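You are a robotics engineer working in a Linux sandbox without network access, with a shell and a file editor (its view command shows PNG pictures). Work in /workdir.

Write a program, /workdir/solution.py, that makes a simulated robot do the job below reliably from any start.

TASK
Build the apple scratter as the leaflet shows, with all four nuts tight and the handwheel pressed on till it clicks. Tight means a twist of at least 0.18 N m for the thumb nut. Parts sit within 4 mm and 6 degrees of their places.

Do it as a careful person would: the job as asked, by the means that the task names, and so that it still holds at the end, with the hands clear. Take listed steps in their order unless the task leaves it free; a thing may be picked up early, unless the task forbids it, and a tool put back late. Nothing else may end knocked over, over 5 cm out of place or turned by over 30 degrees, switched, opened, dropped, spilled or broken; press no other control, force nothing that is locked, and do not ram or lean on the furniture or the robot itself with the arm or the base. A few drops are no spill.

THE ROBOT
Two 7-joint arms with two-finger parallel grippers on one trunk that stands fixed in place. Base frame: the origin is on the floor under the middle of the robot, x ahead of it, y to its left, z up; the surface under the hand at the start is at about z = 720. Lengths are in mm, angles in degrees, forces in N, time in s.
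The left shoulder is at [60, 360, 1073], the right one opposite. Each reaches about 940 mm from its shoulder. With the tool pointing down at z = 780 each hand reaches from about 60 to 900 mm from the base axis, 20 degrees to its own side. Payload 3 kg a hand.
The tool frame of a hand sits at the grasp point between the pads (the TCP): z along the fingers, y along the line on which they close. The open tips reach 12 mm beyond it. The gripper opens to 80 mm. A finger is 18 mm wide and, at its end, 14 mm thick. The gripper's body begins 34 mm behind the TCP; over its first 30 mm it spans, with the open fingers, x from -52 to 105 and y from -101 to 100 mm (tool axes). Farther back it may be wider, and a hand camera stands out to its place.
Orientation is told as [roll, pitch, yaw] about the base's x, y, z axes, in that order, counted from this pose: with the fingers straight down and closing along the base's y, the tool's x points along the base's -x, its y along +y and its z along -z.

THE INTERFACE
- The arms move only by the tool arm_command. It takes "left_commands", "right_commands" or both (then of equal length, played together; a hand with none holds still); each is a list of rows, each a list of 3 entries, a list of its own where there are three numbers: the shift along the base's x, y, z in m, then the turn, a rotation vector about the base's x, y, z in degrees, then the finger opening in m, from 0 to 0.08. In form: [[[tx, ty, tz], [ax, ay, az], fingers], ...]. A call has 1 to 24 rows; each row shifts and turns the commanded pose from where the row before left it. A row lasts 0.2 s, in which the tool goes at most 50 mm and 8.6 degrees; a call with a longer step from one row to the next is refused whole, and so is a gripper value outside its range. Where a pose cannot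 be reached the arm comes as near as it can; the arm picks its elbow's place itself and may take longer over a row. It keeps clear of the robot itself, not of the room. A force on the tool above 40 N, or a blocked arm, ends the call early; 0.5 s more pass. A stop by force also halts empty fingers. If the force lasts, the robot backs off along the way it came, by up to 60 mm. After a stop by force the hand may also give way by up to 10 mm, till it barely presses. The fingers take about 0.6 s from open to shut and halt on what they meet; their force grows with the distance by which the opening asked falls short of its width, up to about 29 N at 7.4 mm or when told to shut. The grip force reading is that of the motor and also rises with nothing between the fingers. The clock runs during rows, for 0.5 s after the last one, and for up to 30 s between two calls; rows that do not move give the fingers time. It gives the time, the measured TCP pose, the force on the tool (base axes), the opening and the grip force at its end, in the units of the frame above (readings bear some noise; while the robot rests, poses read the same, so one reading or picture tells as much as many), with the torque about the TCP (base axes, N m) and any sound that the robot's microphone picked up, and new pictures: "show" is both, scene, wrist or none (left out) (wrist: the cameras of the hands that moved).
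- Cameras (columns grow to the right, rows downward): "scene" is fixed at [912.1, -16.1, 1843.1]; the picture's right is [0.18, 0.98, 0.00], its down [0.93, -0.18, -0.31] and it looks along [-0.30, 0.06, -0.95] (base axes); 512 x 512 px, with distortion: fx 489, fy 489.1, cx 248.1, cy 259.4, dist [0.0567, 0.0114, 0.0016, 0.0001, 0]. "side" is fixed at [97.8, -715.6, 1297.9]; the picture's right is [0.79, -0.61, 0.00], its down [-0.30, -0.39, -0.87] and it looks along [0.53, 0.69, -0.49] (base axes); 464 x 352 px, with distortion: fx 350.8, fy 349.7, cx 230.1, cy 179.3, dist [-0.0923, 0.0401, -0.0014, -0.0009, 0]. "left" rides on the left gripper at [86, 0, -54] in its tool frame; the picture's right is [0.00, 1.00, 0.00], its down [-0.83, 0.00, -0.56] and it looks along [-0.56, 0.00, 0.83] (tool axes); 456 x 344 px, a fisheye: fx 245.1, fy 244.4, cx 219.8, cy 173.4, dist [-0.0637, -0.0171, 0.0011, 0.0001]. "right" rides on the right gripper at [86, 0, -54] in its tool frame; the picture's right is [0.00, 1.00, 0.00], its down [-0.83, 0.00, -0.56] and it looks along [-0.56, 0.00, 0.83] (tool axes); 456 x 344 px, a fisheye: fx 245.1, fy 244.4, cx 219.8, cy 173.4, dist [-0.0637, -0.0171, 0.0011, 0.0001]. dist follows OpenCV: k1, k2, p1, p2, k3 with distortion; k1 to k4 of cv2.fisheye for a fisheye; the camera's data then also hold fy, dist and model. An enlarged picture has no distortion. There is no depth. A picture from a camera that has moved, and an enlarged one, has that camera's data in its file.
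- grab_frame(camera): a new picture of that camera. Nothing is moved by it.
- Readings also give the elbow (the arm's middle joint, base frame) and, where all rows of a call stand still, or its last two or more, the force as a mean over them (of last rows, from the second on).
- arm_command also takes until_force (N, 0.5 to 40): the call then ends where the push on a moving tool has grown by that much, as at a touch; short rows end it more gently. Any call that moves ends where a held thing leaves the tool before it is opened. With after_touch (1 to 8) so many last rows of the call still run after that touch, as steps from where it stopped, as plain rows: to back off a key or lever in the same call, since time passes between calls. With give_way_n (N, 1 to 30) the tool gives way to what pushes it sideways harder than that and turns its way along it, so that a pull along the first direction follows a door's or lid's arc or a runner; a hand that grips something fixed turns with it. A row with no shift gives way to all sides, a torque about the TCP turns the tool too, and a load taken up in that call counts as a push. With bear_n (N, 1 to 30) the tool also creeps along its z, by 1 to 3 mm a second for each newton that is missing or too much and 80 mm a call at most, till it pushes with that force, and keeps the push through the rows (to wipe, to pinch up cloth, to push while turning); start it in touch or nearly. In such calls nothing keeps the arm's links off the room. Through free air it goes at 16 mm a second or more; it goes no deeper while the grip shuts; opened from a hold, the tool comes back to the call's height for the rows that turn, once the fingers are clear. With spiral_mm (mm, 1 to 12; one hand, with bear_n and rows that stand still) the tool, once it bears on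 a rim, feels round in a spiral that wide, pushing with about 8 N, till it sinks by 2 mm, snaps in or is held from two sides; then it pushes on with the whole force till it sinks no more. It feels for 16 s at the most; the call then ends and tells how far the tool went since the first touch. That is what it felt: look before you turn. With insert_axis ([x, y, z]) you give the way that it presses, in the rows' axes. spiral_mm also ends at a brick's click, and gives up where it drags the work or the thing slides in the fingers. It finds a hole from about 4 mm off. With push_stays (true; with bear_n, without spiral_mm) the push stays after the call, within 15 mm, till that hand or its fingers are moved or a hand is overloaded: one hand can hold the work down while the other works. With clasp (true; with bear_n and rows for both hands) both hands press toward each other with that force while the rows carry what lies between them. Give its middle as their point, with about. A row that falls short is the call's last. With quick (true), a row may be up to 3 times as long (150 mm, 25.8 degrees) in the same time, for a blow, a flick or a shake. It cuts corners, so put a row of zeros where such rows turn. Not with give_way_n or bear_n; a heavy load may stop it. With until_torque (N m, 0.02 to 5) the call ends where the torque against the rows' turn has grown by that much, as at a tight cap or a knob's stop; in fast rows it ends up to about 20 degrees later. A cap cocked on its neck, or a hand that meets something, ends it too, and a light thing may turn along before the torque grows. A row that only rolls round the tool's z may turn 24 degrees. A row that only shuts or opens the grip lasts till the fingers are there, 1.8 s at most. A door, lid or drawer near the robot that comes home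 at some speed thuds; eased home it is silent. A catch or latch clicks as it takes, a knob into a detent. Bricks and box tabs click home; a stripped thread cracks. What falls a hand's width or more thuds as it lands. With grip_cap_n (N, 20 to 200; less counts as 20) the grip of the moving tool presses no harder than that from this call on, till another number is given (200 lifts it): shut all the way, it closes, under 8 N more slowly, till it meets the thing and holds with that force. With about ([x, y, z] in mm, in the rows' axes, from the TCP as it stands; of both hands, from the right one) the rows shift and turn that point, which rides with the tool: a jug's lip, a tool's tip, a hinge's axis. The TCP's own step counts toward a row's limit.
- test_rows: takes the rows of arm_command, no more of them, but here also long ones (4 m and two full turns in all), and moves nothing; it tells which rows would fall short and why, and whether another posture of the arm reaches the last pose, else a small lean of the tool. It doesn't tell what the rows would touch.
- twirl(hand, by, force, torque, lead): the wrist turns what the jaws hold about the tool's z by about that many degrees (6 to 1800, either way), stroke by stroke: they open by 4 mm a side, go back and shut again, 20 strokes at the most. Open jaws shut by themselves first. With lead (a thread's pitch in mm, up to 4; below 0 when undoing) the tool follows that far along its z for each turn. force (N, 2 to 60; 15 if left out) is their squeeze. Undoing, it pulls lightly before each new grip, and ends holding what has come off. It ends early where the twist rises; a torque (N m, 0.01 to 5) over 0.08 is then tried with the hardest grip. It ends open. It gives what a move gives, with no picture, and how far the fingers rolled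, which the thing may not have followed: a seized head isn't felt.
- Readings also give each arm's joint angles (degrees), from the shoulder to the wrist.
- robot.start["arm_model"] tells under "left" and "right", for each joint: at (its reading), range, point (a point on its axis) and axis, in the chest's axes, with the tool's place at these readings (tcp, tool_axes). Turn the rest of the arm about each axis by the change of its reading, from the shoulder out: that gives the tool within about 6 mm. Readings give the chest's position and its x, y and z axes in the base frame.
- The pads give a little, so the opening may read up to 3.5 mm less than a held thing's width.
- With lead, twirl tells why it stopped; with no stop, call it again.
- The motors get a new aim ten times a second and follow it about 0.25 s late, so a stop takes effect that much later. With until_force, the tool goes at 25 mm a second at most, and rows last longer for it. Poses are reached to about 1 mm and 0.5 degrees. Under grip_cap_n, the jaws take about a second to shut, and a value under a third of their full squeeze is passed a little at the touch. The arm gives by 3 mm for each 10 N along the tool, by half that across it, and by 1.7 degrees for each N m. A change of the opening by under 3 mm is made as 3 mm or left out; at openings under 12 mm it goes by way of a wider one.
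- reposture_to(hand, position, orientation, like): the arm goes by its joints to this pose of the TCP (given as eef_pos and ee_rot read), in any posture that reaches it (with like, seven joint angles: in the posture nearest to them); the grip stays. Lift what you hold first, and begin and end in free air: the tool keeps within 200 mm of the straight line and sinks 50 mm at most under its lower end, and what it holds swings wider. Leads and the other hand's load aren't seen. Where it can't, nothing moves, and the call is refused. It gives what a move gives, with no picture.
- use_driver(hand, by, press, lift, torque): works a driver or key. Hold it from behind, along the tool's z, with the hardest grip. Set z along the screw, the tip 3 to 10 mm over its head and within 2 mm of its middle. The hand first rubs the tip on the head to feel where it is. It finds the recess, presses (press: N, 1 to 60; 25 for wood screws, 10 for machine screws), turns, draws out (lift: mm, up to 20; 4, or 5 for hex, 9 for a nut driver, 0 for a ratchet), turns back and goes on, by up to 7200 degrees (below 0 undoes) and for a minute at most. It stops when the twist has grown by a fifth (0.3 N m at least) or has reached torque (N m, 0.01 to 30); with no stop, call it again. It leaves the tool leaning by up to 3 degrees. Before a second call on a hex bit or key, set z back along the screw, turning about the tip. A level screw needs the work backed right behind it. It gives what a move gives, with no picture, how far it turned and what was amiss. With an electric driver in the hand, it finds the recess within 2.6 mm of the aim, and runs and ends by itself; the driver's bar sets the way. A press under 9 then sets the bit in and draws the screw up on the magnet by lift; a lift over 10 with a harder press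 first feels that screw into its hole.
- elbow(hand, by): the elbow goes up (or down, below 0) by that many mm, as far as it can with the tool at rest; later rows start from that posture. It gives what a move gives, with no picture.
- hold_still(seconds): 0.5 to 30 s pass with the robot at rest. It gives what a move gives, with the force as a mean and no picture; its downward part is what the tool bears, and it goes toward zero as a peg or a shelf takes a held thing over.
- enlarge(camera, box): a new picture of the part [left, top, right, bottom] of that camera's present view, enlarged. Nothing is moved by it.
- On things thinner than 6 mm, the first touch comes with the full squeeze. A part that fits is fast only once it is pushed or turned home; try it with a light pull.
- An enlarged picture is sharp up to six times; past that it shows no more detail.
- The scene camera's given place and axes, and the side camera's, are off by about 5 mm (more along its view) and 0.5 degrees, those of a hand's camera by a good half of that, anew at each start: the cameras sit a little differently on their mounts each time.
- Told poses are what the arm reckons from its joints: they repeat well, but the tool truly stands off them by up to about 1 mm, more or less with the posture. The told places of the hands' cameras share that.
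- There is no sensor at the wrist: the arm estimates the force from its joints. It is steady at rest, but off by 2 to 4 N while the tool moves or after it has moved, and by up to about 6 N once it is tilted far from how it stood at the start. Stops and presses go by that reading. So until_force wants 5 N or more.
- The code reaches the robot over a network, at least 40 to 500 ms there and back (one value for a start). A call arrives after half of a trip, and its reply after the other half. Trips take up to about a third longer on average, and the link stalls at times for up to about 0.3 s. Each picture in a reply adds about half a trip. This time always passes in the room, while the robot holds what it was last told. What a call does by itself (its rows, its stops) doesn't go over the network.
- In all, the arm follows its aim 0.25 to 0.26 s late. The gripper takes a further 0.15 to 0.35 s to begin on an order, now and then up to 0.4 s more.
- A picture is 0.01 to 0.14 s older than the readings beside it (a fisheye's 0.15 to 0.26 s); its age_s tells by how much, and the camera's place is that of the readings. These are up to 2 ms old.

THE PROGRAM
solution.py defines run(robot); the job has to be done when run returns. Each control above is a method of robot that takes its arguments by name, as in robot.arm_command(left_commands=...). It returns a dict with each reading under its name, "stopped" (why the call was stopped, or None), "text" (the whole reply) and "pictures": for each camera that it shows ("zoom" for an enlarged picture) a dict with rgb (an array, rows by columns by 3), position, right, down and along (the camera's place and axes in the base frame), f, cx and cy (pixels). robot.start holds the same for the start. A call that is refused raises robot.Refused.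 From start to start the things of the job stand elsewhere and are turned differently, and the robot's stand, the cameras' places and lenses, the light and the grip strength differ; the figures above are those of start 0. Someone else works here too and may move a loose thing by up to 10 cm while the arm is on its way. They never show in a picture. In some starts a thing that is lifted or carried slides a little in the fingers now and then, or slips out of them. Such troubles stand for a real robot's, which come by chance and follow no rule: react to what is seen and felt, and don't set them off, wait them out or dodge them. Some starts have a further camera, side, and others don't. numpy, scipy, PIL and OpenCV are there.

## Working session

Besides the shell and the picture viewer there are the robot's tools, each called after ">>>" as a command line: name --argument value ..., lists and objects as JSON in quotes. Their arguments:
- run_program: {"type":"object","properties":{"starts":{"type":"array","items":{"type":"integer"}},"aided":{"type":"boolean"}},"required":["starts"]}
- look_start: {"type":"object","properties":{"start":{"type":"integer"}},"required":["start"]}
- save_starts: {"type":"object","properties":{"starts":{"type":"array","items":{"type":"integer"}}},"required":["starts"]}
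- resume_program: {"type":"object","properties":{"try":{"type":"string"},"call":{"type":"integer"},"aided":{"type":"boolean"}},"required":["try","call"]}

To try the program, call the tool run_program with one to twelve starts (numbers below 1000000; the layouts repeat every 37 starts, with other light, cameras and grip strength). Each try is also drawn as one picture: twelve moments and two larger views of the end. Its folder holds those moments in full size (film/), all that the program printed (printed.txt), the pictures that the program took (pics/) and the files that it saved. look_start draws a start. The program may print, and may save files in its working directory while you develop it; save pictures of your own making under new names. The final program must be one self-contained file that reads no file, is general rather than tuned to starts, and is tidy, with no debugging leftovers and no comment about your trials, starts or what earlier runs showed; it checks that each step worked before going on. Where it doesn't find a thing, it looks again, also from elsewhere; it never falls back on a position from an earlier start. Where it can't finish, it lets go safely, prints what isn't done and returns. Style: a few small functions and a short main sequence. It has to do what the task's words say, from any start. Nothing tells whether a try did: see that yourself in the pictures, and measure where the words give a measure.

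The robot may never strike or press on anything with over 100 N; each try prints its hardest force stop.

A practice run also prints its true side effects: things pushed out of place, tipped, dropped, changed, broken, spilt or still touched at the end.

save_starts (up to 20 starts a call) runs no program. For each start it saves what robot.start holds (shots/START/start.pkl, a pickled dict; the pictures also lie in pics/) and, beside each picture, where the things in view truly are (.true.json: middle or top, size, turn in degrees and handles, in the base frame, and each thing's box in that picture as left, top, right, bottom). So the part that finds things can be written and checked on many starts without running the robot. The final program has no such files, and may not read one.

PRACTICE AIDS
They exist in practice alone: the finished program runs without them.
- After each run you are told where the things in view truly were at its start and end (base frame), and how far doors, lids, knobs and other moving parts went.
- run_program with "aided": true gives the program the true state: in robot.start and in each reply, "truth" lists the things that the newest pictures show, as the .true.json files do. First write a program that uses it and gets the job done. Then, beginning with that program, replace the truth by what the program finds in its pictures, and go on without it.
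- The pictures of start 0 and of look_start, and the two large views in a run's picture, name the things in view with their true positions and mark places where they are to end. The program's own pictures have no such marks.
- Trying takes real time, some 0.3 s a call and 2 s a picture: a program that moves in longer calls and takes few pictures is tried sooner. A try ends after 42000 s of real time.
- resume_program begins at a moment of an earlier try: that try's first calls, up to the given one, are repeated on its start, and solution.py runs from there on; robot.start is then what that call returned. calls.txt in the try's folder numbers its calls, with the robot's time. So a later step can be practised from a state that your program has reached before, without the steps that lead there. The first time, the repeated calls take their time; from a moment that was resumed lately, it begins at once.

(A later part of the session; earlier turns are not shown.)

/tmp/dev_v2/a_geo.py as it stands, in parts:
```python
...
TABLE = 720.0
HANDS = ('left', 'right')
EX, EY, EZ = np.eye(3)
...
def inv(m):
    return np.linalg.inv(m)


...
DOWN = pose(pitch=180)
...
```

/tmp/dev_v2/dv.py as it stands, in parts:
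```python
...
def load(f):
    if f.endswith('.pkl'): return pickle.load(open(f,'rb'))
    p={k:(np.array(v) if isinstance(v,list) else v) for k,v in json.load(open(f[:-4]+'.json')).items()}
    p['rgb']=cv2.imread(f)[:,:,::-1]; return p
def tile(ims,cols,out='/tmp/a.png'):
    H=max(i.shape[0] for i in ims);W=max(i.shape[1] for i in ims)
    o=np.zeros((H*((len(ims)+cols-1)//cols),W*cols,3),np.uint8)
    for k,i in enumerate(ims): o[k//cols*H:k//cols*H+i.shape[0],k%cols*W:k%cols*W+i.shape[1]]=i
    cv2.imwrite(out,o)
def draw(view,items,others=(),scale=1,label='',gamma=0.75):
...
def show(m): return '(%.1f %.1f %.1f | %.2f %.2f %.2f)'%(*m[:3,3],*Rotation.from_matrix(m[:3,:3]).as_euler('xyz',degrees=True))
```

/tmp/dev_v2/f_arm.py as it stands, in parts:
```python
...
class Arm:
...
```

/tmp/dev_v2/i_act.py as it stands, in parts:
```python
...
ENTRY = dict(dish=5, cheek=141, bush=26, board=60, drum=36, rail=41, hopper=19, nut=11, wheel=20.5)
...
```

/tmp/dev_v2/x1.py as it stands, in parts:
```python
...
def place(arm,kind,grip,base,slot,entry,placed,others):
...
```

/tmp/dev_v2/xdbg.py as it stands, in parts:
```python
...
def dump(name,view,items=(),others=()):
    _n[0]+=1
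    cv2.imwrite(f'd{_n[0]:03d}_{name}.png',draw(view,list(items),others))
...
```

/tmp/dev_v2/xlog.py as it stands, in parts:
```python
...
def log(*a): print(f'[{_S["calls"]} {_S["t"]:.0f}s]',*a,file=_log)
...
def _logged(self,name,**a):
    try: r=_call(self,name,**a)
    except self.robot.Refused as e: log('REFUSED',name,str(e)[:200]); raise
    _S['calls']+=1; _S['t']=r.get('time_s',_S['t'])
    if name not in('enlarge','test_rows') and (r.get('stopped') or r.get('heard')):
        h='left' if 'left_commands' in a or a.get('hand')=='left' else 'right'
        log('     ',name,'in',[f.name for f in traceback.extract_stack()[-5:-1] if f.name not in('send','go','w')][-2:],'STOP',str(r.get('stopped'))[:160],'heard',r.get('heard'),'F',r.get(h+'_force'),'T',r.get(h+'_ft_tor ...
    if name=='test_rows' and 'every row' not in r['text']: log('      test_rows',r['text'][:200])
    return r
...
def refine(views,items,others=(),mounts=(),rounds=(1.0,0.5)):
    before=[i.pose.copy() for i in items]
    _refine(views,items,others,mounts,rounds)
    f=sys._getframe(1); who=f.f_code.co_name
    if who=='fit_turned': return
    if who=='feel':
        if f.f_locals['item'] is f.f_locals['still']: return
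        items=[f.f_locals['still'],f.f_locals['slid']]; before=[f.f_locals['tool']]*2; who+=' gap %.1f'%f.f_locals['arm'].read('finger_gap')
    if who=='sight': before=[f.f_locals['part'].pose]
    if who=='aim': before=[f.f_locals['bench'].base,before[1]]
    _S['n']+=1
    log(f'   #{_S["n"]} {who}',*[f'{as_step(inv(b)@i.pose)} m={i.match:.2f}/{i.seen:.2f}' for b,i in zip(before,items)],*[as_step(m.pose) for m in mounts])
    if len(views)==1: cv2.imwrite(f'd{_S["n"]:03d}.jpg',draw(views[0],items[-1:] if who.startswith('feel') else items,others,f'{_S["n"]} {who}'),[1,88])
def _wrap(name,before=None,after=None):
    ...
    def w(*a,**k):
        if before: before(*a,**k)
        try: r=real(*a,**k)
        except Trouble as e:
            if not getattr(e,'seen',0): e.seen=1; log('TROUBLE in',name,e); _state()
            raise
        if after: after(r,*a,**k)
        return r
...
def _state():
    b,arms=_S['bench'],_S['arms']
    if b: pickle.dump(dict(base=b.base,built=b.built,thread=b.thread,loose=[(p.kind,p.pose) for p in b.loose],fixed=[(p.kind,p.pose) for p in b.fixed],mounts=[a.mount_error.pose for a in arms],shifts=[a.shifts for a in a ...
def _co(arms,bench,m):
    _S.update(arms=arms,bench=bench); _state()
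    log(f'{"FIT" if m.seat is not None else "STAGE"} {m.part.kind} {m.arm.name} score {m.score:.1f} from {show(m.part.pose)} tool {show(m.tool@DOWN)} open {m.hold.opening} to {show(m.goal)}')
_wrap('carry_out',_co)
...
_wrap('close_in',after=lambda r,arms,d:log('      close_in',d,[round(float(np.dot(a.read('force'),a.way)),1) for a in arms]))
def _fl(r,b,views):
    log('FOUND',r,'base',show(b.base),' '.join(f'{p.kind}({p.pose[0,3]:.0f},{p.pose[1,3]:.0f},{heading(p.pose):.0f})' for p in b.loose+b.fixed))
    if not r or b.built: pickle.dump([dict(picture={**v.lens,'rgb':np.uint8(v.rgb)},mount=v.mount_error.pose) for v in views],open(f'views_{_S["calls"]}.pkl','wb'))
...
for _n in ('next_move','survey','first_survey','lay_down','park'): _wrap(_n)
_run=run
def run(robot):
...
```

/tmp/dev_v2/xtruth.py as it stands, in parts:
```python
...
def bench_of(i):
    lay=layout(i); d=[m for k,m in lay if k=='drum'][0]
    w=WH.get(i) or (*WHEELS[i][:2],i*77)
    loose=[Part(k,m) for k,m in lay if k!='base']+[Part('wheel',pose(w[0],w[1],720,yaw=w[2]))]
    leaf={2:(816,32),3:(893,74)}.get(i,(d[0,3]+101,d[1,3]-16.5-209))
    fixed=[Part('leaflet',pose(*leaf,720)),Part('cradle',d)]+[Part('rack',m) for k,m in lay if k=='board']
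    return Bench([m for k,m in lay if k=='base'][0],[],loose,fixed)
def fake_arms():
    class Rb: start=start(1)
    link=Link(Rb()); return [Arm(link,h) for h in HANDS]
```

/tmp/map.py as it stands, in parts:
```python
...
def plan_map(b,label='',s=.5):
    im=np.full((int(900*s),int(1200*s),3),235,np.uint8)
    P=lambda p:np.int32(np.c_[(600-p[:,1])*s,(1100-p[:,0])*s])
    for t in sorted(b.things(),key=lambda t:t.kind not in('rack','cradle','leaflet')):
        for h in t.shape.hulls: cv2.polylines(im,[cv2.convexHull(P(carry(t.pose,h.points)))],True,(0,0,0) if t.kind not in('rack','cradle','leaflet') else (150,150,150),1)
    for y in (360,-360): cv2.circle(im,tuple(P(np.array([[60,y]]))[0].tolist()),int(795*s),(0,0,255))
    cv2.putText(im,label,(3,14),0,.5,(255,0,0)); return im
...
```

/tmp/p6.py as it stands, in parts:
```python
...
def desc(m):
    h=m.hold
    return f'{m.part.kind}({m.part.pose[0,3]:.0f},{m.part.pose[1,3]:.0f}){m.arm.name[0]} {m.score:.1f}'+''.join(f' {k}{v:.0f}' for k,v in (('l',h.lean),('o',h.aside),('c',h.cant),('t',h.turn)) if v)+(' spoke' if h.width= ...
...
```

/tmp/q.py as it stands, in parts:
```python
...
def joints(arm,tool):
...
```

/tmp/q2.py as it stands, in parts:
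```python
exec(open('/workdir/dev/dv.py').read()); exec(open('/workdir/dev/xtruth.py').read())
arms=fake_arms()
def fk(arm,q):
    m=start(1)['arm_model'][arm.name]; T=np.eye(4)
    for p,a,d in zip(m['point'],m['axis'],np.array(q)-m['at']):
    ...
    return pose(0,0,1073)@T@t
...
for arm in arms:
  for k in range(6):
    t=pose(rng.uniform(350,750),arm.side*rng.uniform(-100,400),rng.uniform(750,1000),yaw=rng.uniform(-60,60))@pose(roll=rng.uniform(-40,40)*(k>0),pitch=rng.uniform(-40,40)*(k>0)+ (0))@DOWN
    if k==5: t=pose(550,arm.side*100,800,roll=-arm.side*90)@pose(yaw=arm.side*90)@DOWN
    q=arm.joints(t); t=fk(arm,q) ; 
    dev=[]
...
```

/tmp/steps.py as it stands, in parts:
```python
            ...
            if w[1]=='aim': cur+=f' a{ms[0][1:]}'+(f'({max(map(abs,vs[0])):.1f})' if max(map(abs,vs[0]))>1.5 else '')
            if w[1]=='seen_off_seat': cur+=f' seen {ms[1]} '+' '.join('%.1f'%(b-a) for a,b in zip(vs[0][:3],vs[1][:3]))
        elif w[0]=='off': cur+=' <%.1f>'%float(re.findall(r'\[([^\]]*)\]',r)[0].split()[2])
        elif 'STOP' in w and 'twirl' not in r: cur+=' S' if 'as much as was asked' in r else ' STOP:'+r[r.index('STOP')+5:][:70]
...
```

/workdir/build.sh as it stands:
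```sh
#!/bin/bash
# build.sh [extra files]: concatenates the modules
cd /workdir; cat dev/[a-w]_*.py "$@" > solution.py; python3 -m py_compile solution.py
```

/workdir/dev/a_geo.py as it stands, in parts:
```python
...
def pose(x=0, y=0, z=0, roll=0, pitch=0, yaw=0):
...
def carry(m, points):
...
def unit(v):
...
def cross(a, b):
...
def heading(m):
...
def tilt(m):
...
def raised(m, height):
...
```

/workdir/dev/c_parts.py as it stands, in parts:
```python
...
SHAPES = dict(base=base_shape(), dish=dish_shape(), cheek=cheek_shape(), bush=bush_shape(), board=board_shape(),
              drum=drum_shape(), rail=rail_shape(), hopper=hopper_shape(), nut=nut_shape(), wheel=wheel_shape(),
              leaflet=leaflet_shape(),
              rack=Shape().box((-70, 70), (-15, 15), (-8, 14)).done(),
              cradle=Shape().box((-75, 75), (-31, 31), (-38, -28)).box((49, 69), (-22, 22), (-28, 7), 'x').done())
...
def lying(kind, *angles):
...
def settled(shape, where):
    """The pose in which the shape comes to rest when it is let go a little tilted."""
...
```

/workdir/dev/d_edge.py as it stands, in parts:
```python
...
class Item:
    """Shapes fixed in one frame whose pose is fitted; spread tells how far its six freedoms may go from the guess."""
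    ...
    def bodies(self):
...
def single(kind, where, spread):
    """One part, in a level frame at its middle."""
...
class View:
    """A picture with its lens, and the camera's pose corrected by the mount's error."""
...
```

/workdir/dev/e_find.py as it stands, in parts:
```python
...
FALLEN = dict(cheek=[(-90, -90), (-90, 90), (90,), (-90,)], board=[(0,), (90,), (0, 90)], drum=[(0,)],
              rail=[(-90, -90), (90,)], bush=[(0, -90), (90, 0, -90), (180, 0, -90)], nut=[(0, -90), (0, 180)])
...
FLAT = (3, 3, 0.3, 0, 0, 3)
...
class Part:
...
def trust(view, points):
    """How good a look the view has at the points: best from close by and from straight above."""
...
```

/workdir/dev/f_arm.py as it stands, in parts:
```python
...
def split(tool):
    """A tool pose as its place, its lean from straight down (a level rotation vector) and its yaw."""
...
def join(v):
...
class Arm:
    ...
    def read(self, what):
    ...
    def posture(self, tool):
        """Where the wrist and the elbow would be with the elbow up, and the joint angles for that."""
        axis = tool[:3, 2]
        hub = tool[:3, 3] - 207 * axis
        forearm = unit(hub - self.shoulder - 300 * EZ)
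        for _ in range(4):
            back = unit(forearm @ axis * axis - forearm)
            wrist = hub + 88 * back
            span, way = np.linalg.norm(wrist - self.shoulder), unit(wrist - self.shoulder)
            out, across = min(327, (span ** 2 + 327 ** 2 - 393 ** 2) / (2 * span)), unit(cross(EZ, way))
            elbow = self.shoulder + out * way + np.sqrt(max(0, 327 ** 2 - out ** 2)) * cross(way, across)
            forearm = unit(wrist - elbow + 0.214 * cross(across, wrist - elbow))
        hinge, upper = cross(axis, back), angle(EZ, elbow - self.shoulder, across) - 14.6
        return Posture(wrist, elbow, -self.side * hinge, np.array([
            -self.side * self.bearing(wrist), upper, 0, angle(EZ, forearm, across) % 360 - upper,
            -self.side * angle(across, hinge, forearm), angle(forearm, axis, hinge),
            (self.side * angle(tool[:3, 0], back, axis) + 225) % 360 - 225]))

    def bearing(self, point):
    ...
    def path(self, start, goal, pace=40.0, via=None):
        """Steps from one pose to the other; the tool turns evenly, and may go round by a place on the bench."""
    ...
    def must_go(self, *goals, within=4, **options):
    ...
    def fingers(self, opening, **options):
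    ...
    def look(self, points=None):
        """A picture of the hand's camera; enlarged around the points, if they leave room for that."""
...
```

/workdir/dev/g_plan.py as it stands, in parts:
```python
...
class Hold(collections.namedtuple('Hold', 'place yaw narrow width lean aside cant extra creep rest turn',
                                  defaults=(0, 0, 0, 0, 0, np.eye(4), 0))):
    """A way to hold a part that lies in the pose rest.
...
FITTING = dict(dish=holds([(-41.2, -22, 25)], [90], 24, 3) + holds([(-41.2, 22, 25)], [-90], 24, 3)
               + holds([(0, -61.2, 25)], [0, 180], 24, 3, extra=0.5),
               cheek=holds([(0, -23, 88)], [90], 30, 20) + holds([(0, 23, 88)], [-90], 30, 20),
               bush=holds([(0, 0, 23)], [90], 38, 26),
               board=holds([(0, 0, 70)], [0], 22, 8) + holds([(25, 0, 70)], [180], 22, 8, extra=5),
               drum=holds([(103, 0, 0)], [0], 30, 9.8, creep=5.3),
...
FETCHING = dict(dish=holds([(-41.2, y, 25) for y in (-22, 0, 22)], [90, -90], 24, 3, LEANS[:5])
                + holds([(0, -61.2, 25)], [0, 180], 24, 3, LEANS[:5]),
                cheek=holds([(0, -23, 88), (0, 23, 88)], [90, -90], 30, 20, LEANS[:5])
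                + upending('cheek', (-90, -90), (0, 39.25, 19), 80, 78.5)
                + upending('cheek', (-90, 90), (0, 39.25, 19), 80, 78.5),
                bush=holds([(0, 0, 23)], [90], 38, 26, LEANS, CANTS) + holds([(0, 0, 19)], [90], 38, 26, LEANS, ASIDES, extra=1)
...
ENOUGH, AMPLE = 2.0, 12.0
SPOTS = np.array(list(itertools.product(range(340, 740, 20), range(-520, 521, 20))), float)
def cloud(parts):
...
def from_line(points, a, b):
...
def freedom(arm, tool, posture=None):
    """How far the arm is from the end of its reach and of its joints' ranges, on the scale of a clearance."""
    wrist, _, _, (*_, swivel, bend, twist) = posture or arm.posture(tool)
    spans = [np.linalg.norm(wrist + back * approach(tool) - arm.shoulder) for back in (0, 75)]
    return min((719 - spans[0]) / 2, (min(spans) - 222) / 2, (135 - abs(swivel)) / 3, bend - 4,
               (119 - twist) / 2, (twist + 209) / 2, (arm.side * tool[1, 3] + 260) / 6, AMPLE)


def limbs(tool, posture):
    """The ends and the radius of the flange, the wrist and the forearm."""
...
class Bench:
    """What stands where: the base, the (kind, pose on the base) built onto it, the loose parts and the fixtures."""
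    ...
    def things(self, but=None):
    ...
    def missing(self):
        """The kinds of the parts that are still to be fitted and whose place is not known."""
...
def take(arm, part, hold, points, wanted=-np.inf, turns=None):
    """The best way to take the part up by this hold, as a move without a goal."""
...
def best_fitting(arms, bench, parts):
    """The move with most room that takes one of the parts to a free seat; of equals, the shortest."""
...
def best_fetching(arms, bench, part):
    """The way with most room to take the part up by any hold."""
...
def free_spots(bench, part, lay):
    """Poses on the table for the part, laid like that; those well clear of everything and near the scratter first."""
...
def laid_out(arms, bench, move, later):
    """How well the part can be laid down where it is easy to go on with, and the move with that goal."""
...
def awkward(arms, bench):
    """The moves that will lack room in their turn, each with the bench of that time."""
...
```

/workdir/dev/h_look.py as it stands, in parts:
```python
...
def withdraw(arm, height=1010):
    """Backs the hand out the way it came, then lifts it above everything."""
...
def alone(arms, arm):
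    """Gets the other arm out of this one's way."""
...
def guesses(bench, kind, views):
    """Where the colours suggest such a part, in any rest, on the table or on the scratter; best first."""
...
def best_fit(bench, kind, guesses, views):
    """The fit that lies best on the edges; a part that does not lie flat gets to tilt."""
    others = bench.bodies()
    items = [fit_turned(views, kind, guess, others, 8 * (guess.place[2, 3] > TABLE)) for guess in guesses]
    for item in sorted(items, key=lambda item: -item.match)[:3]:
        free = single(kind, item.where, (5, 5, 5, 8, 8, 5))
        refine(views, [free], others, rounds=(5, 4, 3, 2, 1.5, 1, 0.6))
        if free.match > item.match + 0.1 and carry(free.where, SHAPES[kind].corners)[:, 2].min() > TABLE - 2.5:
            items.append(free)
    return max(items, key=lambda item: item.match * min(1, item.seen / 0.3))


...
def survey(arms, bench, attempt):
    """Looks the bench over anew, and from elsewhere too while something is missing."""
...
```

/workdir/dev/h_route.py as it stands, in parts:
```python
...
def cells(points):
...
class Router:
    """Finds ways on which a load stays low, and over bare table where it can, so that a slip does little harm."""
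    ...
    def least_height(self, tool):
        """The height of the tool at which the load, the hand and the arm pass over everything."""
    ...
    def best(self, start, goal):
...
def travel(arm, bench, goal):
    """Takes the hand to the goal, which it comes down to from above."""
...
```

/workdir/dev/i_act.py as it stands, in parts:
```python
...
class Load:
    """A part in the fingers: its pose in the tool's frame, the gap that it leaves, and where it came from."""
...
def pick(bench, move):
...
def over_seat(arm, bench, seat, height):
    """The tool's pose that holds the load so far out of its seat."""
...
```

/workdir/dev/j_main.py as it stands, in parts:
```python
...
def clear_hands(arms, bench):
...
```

```bash
cd /workdir && cat > /tmp/r1.py <<'E'
exec(open('/workdir/dev/dv.py').read()); exec(open('/workdir/dev/xtruth.py').read())
src=open('/tmp/map.py').read(); exec(src[src.index('def plan_map'):src.index('if __name__')])
arms=dict(zip(HANDS,fake_arms())); ims=[]
for i in map(int,sys.argv[1:]):
    line=''
    for n,(h,kind,pp,hold,tool,goal,seat,base,built,loose,fixed) in enumerate(pickle.load(open(f'/tmp/moves{i}.pkl','rb'))):
        arm=arms[h]; hold=Hold(*hold); b=Bench(base,built,[Part(*p) for p in loose],[Part(*p) for p in fixed])
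        arm.load=Load(kind,inv(hold.pose),20,pp)
        st=pose(*25*EZ)@tool
        g=over_seat(arm,b,seat,ENTRY[kind]+(55 if kind=='wheel' else 20)) if seat is not None else raised(goal,32)@hold.pose
        t=time.time(); R=Router(arm,b); P=R.best(st,g); t=time.time()-t
        full=[st]
        for p in P+[g]: full+=arm.path(full[-1],p,20)
        pts=cloud(b.things()); tree=cKDTree(pts)
        gaps=[min(tree.query(carry(p,R.bulk))[0].min(),*(from_line(pts,a,c).min()-r for a,c,r in limbs(p,arm.posture(p)))) for p in full]
        hs=[carry(p,R.load)[:,2].min()-TABLE for p in full]; fr=[freedom(arm,p) for p in full]
        over=np.mean([R.near[cells(carry(p,R.load))].max()>TABLE+5 for p in full])
        line+=f' {kind[:2]}:{len(full)}r h{np.median(hs):.0f}/{max(hs):.0f} g{min(gaps):.0f} o{over:.1f}'+(f' F{min(fr):.0f}' if min(fr)<0 else '')+(f' {t:.0f}s' if t>2.5 else '')+' |'
        if len(ims)<12 and n%2==0:
            im=plan_map(b,f'{i} {kind} {h}',.4)
            for p,hh in zip(full,hs):
                c=carry(p,R.load).mean(0); cv2.circle(im,(int((600-c[1])*.4),int((1100-c[0])*.4)),3,(int(max(0,255-hh*1.5)),0,int(min(255,hh*1.5))),-1)
            ims.append(im[60:])
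    print(i,line)
tile(ims,4)
E
python3 /tmp/r1.py 0 15 33 8
python3 - <<'E'
p='/workdir/dev/xlog.py'; s=open(p).read()
s=s.replace("if who=='fit_turned': return","if who in('fit_turned','best_fit'): return")
s=s.replace("    if who=='sight': before=[f.f_locals['part'].pose]\n","    if who=='sight': before=[single(f.f_locals['part'].kind,f.f_locals['part'].pose,FLAT).pose]\n")
a=s.index("def _fl("); b=s.index("_run=run")
s=s[:a]+'''def _fl(b):
    _S['bench']=b; log('FOUND',b.missing(),'built',len(b.built),'base',show(b.base),' '.join(f'{p.kind}({p.pose[0,3]:.0f},{p.pose[1,3]:.0f},{heading(p.pose):.0f})' for p in b.loose+b.fixed))
def _keep(views): return [dict(picture={**v.lens,'rgb':np.uint8(v.rgb)},mount=v.mount_error.pose,own=[w for _,w in v.own]) for v in views]
_wrap('first_survey',after=lambda r,arms:_fl(r))
_wrap('survey',after=lambda r,arms,b,k:_fl(b))
def _gs(r,b,kind,views):
    _S['bench']=b; _state(); log('GUESSES',kind,' '.join(f'{g.score:.2f}({g.place[0,3]:.0f},{g.place[1,3]:.0f},{g.place[2,3]-TABLE:.0f},{tilt(g.look.rest):.0f})' for g in r[:6]))
    pickle.dump(_keep(views),open(f'views_{_S["calls"]}.pkl','wb'))
_wrap('guesses',after=_gs)
def _bf(r,b,kind,gs,views):
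    log('BEST',kind,show(r.where),'m=%.2f/%.2f'%(r.match,r.seen)); pickle.dump(_keep(views),open(f'close_{_S["calls"]}.pkl','wb'))
    ims=[cv2.resize(draw(v,[r],b.bodies(),kind),(340,340)) for v in views]; cv2.imwrite(f'best_{_S["calls"]}.jpg',np.hstack(ims))
_wrap('best_fit',after=_bf)
_st=Arm.straighten
def _st2(self):
    j=self.read('joint angles')[2]; t=self.tool; _st(self)
    if abs(j)>25 or abs(self.read('joint angles')[2])>10: log('      drift %.0f -> %.0f'%(j,self.read('joint angles')[2]),'z %.0f'%t[2,3],np.round(self.read('joint angles')),self.posture(t).joints.round())
Arm.straighten=_st2
for _n in ('next_move','lay_down','park','travel','pick'): _wrap(_n)
'''+s[b:]
s=s.replace("open {m.hold.opening} to","open {m.hold.opening:.0f} l{m.hold.lean:.0f} o{m.hold.aside:.0f} c{m.hold.cant:.0f} t{m.hold.turn} to")
s=s.replace("if name not in('enlarge','test_rows') and (r.get('stopped') or r.get('heard')):","if 'spiral_mm' in a: log('      SPIRAL',r['text'][:400].replace('\\n',' '))\n    if name not in('enlarge','test_rows') and (r.get('stopped') or r.get('heard')):")
open(p,'w').write(s)
p='/tmp/steps.py'; s=open(p).read()
s=s.replace("if w[1]=='seen_off_seat'","if w[1]=='confirm'").replace("        elif w[0]=='off'","        elif w[0] in('BEST','SPIRAL','drift','CRASH','REFUSED'): cur+=' {'+r[:70 if w[0]=='BEST' else 14 if w[0]!='REFUSED' else 60]+'}'\n        elif w[0]=='off'")
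open(p,'w').write(s)
E
./build.sh dev/xlog.py
```

```text
0  ch:33r h35/107 g3 o0.5 | ra:32r h126/182 g6 o0.4 | nu:40r h103/130 g24 o0.4 | nu:15r h24/32 g30 o0.0 | nu:46r h129/174 g11 o0.4 | di:43r h124/185 g15 o1.0 | ch:26r h67/185 g18 o0.7 | ch:31r h118/185 g20 o0.8 | bu:34r h140/174 g20 o0.6 | bu:37r h96/185 g20 o0.6 | bo:27r h104/144 g6 o0.7 | bo:29r h80/144 g11 o0.9 | dr:28r h160/171 g3 o1.0 | ra:25r h136/185 g11 o1.0 | ra:50r h96/185 g10 o0.2 | ho:36r h120/185 g20 o0.4 | nu:23r h117/185 g21 o0.3 | nu:23r h113/185 g21 o0.3 | nu:33r h71/185 g21 o0.2 | nu:44r h59/185 g21 o0.6 | wh:20r h27/61 g54 o0.0 |
15  ra:45r h46/130 g10 o0.4 | wh:44r h29/64 g26 o0.1 | nu:53r h62/179 g4 o0.2 | nu:31r h41/46 g18 o0.4 | nu:22r h37/46 g16 o0.5 | di:60r h46/185 g11 o0.8 | ch:35r h185/185 g1 o0.7 | ch:38r h74/185 g13 o0.9 | bu:29r h144/170 g17 o0.3 | bu:36r h133/185 g20 o0.4 | bo:23r h121/144 g6 o0.8 | bo:25r h120/144 g11 o0.8 | dr:28r h174/185 g3 o1.0 | ra:30r h115/185 g20 o0.4 | ra:31r h94/185 g20 o0.3 | ho:41r h72/185 g20 o0.6 | nu:26r h76/185 g14 o0.2 | nu:26r h99/185 g14 o0.2 | nu:34r h52/185 g21 o0.2 | nu:58r h140/228 g21 o0.2 | wh:28r h26/61 g55 o0.0 |
33  wh:34r h46/100 g24 o0.4 | nu:17r h32/36 g26 o0.0 | nu:56r h46/135 g9 o0.1 | nu:48r h46/174 g4 o0.5 | di:57r h71/185 g15 o0.6 F-1 | ch:23r h124/185 g3 o1.0 | ch:24r h185/185 g2 o1.0 | bu:28r h84/144 g20 o0.4 | bu:39r h86/144 g20 o0.4 | bo:24r h113/144 g6 o0.8 | bo:25r h120/144 g11 o0.7 | dr:29r h150/164 g3 o1.0 | ra:23r h185/185 g20 o0.5 | ra:30r h126/185 g15 o0.3 | ho:45r h46/185 g20 o0.6 | nu:23r h128/185 g21 o0.3 | nu:27r h123/185 g21 o0.2 | nu:62r h74/228 g21 o0.5 | nu:37r h98/185 g16 o0.2 | wh:28r h26/61 g42 o0.0 |
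8  nu:48r h116/145 g24 o0.2 | bu:12r h24/32 g35 o0.0 | bu:46r h114/128 g9 o0.6 | nu:35r h116/145 g18 o0.3 | wh:65r h57/103 g20 o0.9 F-2 | nu:31r h72/100 g24 o0.3 | di:45r h124/185 g11 o0.8 | ch:33r h185/185 g20 o1.0 | ch:41r h97/185 g13 o1.0 | bu:26r h83/144 g20 o0.2 | bu:23r h122/144 g20 o0.5 | bo:26r h96/144 g6 o0.7 | bo:27r h104/144 g11 o0.7 | dr:30r h150/171 g3 o1.0 | ra:25r h136/185 g13 o0.3 | ra:31r h160/185 g20 o0.6 | ho:33r h149/185 g20 o0.5 | nu:24r h109/185 g21 o0.3 | nu:31r h74/185 g21 o0.2 | nu:39r h25/185 g21 o0.2 F-1 | nu:41r h55/186 g18 o0.2 | wh:41r h26/61 g26 o0.0 |
```

View /tmp/a.png

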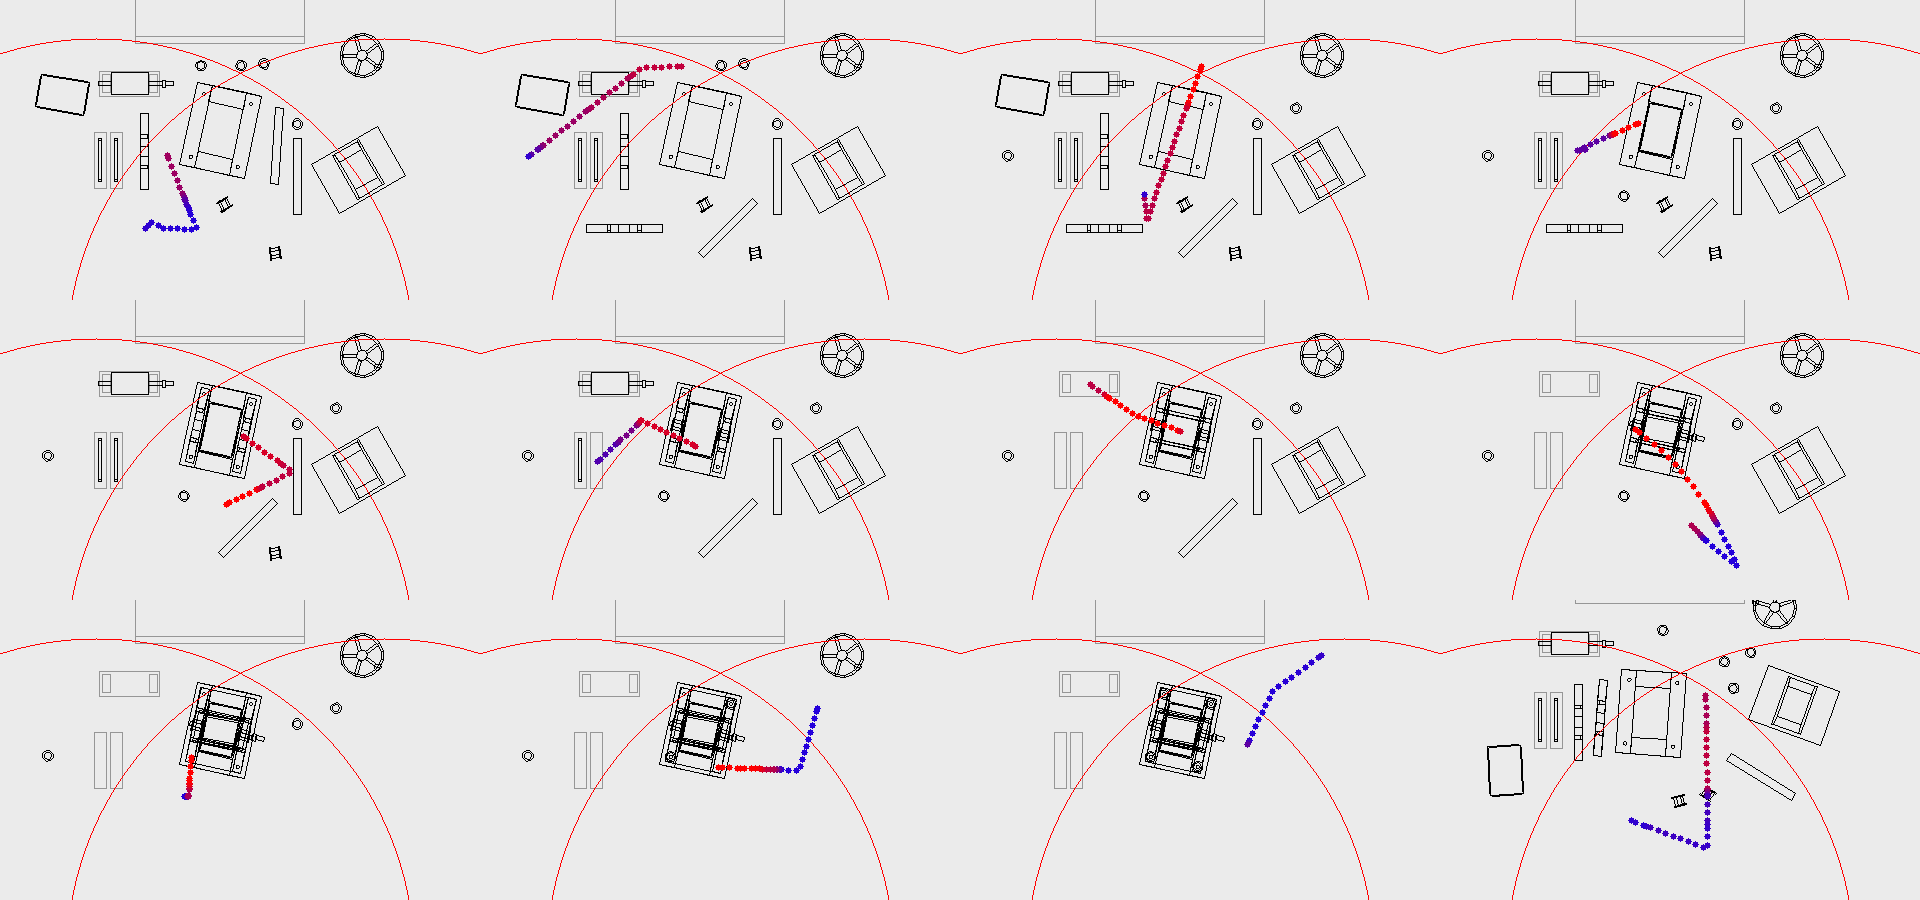

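```bash
cd /workdir && ls runs/022_start40/views* runs/022_start57/views* runs/022_start37/views* | tr '\n' ' ' | cut -c1-900; cat > /tmp/g1.py <<'E'
exec(open('/workdir/dev/dv.py').read()); exec(open('/workdir/dev/xtruth.py').read())
def views_of(f):
    out=[]
    for v in pickle.load(open(f,'rb')):
        m=Item([],v['mount'],np.zeros(6)); w=View(v['picture'],m,80); w.rgb=np.float32(v['picture']['rgb']); out.append(w)
    return out
def state(f):
    st=pickle.load(open(f,'rb')); b=Bench(st['base'],st['built'],[Part(*p) for p in st['loose']],[Part(*p) for p in st['fixed']]); return b
def last(run,what,n=10**9):
    return max((f for f in glob.glob(f'/workdir/runs/{run}/{what}_*.pkl') if int(f[:-4].split('_')[-1])<=n),key=lambda f:int(f[:-4].split('_')[-1]))
if sys.argv[0].endswith('g1.py'):
  for run,kind in (('022_start57','dish'),('022_start37','wheel'),('022_start40','nut')):
    b=state(last(run,'state')); v=views_of(last(run,'views'))
    if kind=='nut': print([p.pose[:2,3].round() for p in b.loose if p.kind=='nut']); b.loose=[p for p in b.loose if p.kind!='nut' or p.pose[0,3]<750]
    else: b.loose=[p for p in b.loose if p.kind!=kind]
    t=time.time(); G=guesses(b,kind,v); print(run,kind,len(v),f'{time.time()-t:.0f}s',' '.join(f'{g.score:.2f}({g.place[0,3]:.0f},{g.place[1,3]:.0f},{g.place[2,3]-TABLE:.0f},{tilt(g.look.rest):.0f})' for g in G[:8]))
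    if G:
        near=[g for g in G if np.linalg.norm(g.place[:2,3]-G[0].place[:2,3])<15+.6*SHAPES[kind].size]; t=time.time()
        vv=sorted(v,key=lambda w:-trust(w,G[0].place[None,:3,3])[0])[:4]
        r=best_fit(b,kind,near,vv); print('   ',show(r.where),show(inv(b.base)@r.where),'%.2f/%.2f'%(r.match,r.seen),f'{time.time()-t:.0f}s')
E
python3 /tmp/g1.py
cat > /tmp/p7.py <<'E'
exec(open('/tmp/p6.py').read())
rng=np.random.default_rng(int(sys.argv[1]))
for kind in FALLEN:
  for angles in FALLEN[kind]:
    b=bench_of(1); part=[p for p in b.loose if p.kind==kind][0]; rest=lying(kind,*angles)
    spots=list(itertools.islice(free_spots(b,part,rest),60)); part.pose=spots[rng.integers(len(spots))]
    line=''; t=time.time()
    for n in range(4):
        d=best_fitting(arms,b,[part]) 
        if take(d.arm,part,d.hold,cloud(b.things(but=part))).score>=ENOUGH: line+=f' fit {d.arm.name[0]} {take(d.arm,part,d.hold,cloud(b.things(but=part))).score:.1f}'; break
        m=best_fetching(arms,b,part)
        if not m.arm: line+=' NONE'; break
        later=[l for dd,l in awkward(arms,b) if dd.part is part][0]
        s,m=laid_out(arms,b,m,later); line+=f' [{desc(m)} -> {s:.1f}]'
        if m.goal is None: break
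        part.pose=settled(part.shape,m.goal)
    print(kind,angles,line,f'{time.time()-t:.0f}s',flush=True)
E
python3 /tmp/p7.py 0
```

```text
runs/022_start37/views_1000.pkl runs/022_start37/views_1031.pkl runs/022_start37/views_1057.pkl runs/022_start37/views_1088.pkl runs/022_start37/views_1114.pkl runs/022_start37/views_1142.pkl runs/022_start37/views_1166.pkl runs/022_start37/views_1194.pkl runs/022_start37/views_1219.pkl runs/022_start37/views_1246.pkl runs/022_start37/views_1280.pkl runs/022_start37/views_1310.pkl runs/022_start37/views_1336.pkl runs/022_start37/views_1368.pkl runs/022_start37/views_1394.pkl runs/022_start37/views_1422.pkl runs/022_start37/views_1446.pkl runs/022_start37/views_1474.pkl runs/022_start37/views_1499.pkl runs/022_start37/views_1526.pkl runs/022_start37/views_1558.pkl runs/022_start37/views_1589.pkl runs/022_start37/views_1615.pkl runs/022_start37/views_1647.pkl runs/022_start37/views_1673.pkl runs/022_start37/views_1701.pkl runs/022_start37/views_1725.pkl runs/022_start37/views_1753.pkl runs
022_start57 dish 8 2s 0.67(644,33,20,0) 0.65(644,33,15,0) 0.28(248,456,0,0) 0.28(230,444,0,0) 0.26(257,474,0,0)
    (640.7 35.6 737.5 | 0.00 -0.00 84.47) (3.4 13.3 17.6 | 0.00 -0.00 178.88) 0.63/2.44 1s
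022_start37 wheel 24 5s 0.20(797,-108,0,0) 0.19(788,-165,0,0) 0.18(827,-159,0,0)
    (804.7 -106.3 720.1 | 0.00 -0.00 167.72) (106.8 210.4 0.2 | 0.00 -0.00 -88.69) 0.26/2.02 1s
[array([ 400., -100.]), array([ 607., -250.]), array([ 340., -219.]), array([843.,  56.])]
022_start40 nut 24 5s 0.82(842,54,0,90) 0.77(845,54,0,180) 0.71(842,54,0,0) 0.30(206,48,0,180) 0.29(209,45,0,90) 0.29(206,-51,0,180) 0.27(209,-48,0,90) 0.25(212,45,0,0)
    (837.8 44.2 732.9 | -117.60 -90.00 0.00) (-37.3 214.7 12.3 | -26.19 -90.00 0.00) 0.79/2.07 2s
cheek (-90, -90)  NONE 0s
cheek (-90, 90)  [cheek(430,460)l 1.5 t90 -> 12.0] fit l 11.9 2s
cheek (90,)  fit l 11.9 0s
cheek (-90,)  fit l 11.9 0s
board (0,)  fit l 3.7 0s
board (90,)  [board(320,280)r 6.7 t90 -> 10.0] fit l 7.0 2s
board (0, 90)  fit r 7.0 0s
drum (0,)  fit r 9.8 0s
rail (-90, -90)  [rail(448,452)l 11.3 l-20 t90 -> 7.9] fit r 12.0 2s
rail (90,)  NONE 0s
bush (0, -90)  [bush(349,-271)r 1.5 l20 -> 8.8] [bush(353,-80)l 10.8 l48 t75 -> 6.7] fit r 11.9 4s
bush (90, 0, -90)  [bush(331,-9)l 11.5 l-27 t75 -> 8.9] fit l 11.9 2s
bush (180, 0, -90)  [bush(340,220)l 11.9 l-27 t75 -> 12.0] [bush(331,131)l 14.1 l-27 t75 -> 8.9] fit l 11.9 4s
nut (0, -90)  [nut(360,289)l 11.0 l-27 t75 -> 11.3] fit r 12.0 2s
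nut (0, 180)  [nut(440,420)l 11.0 l-27 t75 -> 9.0] [nut(332,132)l 8.4 l-27 t75 -> 11.3] fit r 12.0 4s<sys>:0: UserWarning: Gimbal lock detected. Setting third angle to zero since it is not possible to uniquely determine all angles.
```

```bash
cd /workdir && sed -i 's|item.seen / 0.3|item.seen / 0.6|' dev/h_look.py && cat > /tmp/p8.py <<'E'
exec(open('/tmp/p6.py').read())
b=bench_of(1); part=[p for p in b.loose if p.kind=='cheek'][0]; rest=lying('cheek',-90,-90); pts=cloud(b.things(but=part))
for sp in list(itertools.islice(free_spots(b,part,rest),60))[::8]:
    part.pose=sp; m=best_fetching(arms,b,part); print(sp[:2,3].round(),m.score,[round(freedom(a,sp@h.grasp)) for h in FETCHING['cheek'][-4:-2] for a in arms])
E
python3 /tmp/p8.py; ls runs/022_start37/film | tail -3; python3 - <<'E'
import cv2,glob
fs=sorted(glob.glob('/workdir/runs/022_start37/film/*'))
im=cv2.imread(fs[-1]); print(fs[-1],im.shape); cv2.imwrite('/tmp/a.png',im)
E
```

```text
[385. 475.] -24.0 [-23, -42, -23, -42]
[420. 390.] -24.0 [-23, -35, -23, -35]
[430. 460.] 1.4783364067337066 [2, -60, 2, -60]
09_2737s.png
10_3197s.png
11_3610s.png
/workdir/runs/022_start37/film/11_3610s.png (400, 640, 3)
```

View /tmp/a.png

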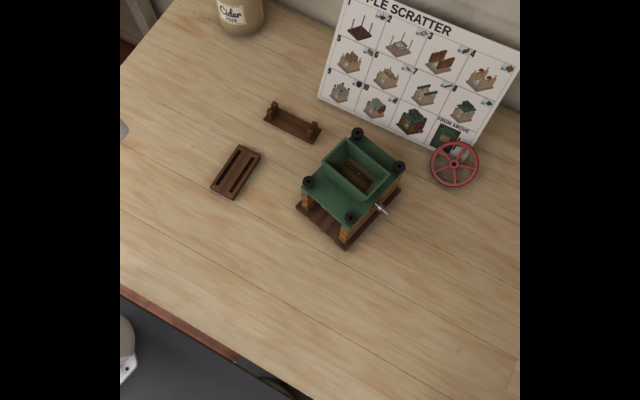

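```bash
cd /workdir && python3 - <<'E'
p='dev/f_arm.py'; s=open(p).read()
old=s[s.index("        axis = tool[:3, 2]\n        hub"):s.index("            wrist = hub + 88 * back")]
new='''        axis = tool[:3, 2]
        hub = tool[:3, 3] - 207 * axis
        forearm, across = unit(hub - self.shoulder - 200 * EZ), unit(cross(EZ, hub - self.shoulder))
        for _ in range(4):
            back, plain = forearm @ axis * axis - forearm, cross(across, axis)
            back = unit((-back if back @ plain < 0 and forearm @ axis > 0.9 else back) + 0.01 * plain)
'''
s=s.replace(old,new); open(p,'w').write(s)
p='dev/g_plan.py'; s=open(p).read()
s=s.replace("(135 - abs(swivel)) / 3, bend - 4,","(135 - abs(swivel)) / 3, abs(bend) + 40 - abs(swivel) / 2,")
open(p,'w').write(s)
E
sed -i 's/arm.joints(t)/arm.posture(t).joints/g; s/rng.uniform(350,750)/rng.uniform(330,480)/; s/rng.uniform(-100,400)/rng.uniform(200,400)/; s/rng.uniform(750,1000)/rng.uniform(740,800)/; s/(k>0)/(k>1)*.6/g' /tmp/q2.py; python3 /tmp/q2.py | head -6; python3 /tmp/p8.py; python3 /tmp/p7.py 1 2>/dev/null
```

```text
left [ 16.  23.   0. 155.   0.   2. -42.] [-0.  0.  0. -0. -0.  0.  0.] [-12. -14.  -9.]
left [  2.  15.   0. 161.  -0.   4.  54.] [-0.  0.  0. -0. -0. -0.  0.] [-3. -8. -6.]
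left [ 20.  19.   0. 146. -58.  21.  37.] [-0.  0.  0. -0. -2.  0.  2.] [-5.  1. -6.]
left [  6.  21.   0. 157. -67.  11.  27.] [ -1.   1.   0.  -4. -15.  -0.  14.] [-7.  1. -5.]
left [ 13.  11.   0. 153.   8.  27.  62.] [-0.  0.  0. -0. -0. -0.  0.] [-2.  1. -3.]
left [  6.  46.   0. 118.  96.  88.  15.] [-0.  0.  0. -0.  0. -0. -0.] [-10.  -0. -15.]
[385. 475.] 11.785066710774606 [12, -42, 12, -42]
[420. 390.] 11.984814130906033 [12, -35, 9, -35]
[430. 460.] 11.860448115569868 [12, -60, 12, -60]
cheek (-90, -90)  [cheek(330,300)l 5.3 t90 -> 12.0] fit l 11.9 2s
cheek (-90, 90)  [cheek(430,380)l 11.8 t90 -> 12.0] fit l 11.9 2s
cheek (90,)  NONE 0s
cheek (-90,)  fit l 12.0 0s
board (0,)  fit l 12.0 0s
board (90,)  [board(400,440)l 11.8 t90 -> 9.8] fit l 7.0 2s
board (0, 90)  fit l 7.0 0s
drum (0,)  fit l 11.9 0s
rail (-90, -90)  [rail(351,-260)r 11.5 l-20 t90 -> 6.1] fit r 12.0 2s
rail (90,)  fit r 12.0 0s
bush (0, -90)  [bush(340,13)r 14.3 l-27 t75 -> 8.9] fit r 12.0 2s
bush (90, 0, -90)  [bush(353,220)r 8.4 l48 t75 -> 6.2] fit r 12.0 2s
bush (180, 0, -90)  [bush(340,-140)l 8.7 l48 t75 -> 11.8] [bush(340,-47)l 13.8 l48 t75 -> 8.9] fit r 12.0 5s
nut (0, -90)  [nut(380,369)l 11.0 l-27 t75 -> 11.3] fit r 12.0 2s
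nut (0, 180)  [nut(360,220)l 11.0 l-27 t75 -> 9.0] [nut(332,132)l 8.4 l-27 t75 -> 11.3] fit r 12.0 4s
```

```bash
cd /workdir && cat > dev/xdrop.py <<'E'


STOP_AT=10
def sabotage(arms,bench,kind,roll,pitch):
    options=[]
    for part in [p for p in bench.loose if p.kind==kind]:
        pts=cloud(bench.things(but=part)); options+=[take(a,part,h,pts) for a in arms for h in FITTING[kind]]
    move=max(options,key=by_score)
    if move.score<3: return
    arm=alone(arms,move.arm); log('SABOTAGE',kind,roll,pitch); pick(bench,move._replace(seat=None))
    tree=cKDTree(cloud(bench.things())[:,:2]); best=None
    for xy in SPOTS:
        if xy[0]<400 or abs(xy[1])>480 or arm.side*xy[1]<0: continue
        for yaw in (0,90,-90,180):
            tool=pose(*xy,820,yaw=arm.bearing(xy)+yaw)@pose(roll=roll,pitch=pitch)@DOWN
            gap=min(tree.query(carry(tool@arm.load.grip,arm.load.shape.corners)[:,:2])[0].min(),110)
            if (best is None or gap>best[0]) and freedom(arm,tool)>5: best=gap,tool
    tool=best[1]; tool=raised(tool,Router(arm,bench).least_height(tool)-tool[2,3]-10)
    travel(arm,bench,tool); log('   drop from',show(arm.tool@arm.load.grip)); arm.fingers(80); arm.load=None
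    arm.must_go(pose(*-40*arm.tool[:3,2])@arm.tool); withdraw(arm)
_fs=first_survey
def first_survey(arms):
    bench=_fs(arms); rng=np.random.default_rng(int(abs(bench.base[0,3]*7+bench.base[1,3])))
    big=dict(board=(30,0),cheek=(35,0),rail=(55,0),drum=(0,0))
    jobs=[('nut',0,rng.uniform(55,100)),('bush',rng.choice([0,55]),rng.uniform(55,100))]+[(k,*big[k]) for k in rng.permutation(list(big))[:2]]
    jobs[1]=('bush',55,0) if jobs[1][1] else jobs[1]
    for job in jobs:
        try: sabotage(arms,bench,*job)
        except Trouble as e: log('TROUBLE in sabotage',e); clear_hands(arms,bench)
    survey(arms,bench,0)
    return bench
_nm=next_move
class Enough(BaseException): pass
def next_move(arms,bench):
    if len(bench.built)>=STOP_AT: raise Enough
    return _nm(arms,bench)
_run2=run
def run(robot):
    try: _run2(robot)
    except Enough: print('stopped at',STOP_AT); log('END')
E
./build.sh dev/xlog.py dev/xdrop.py
```

```text
(no output)
```

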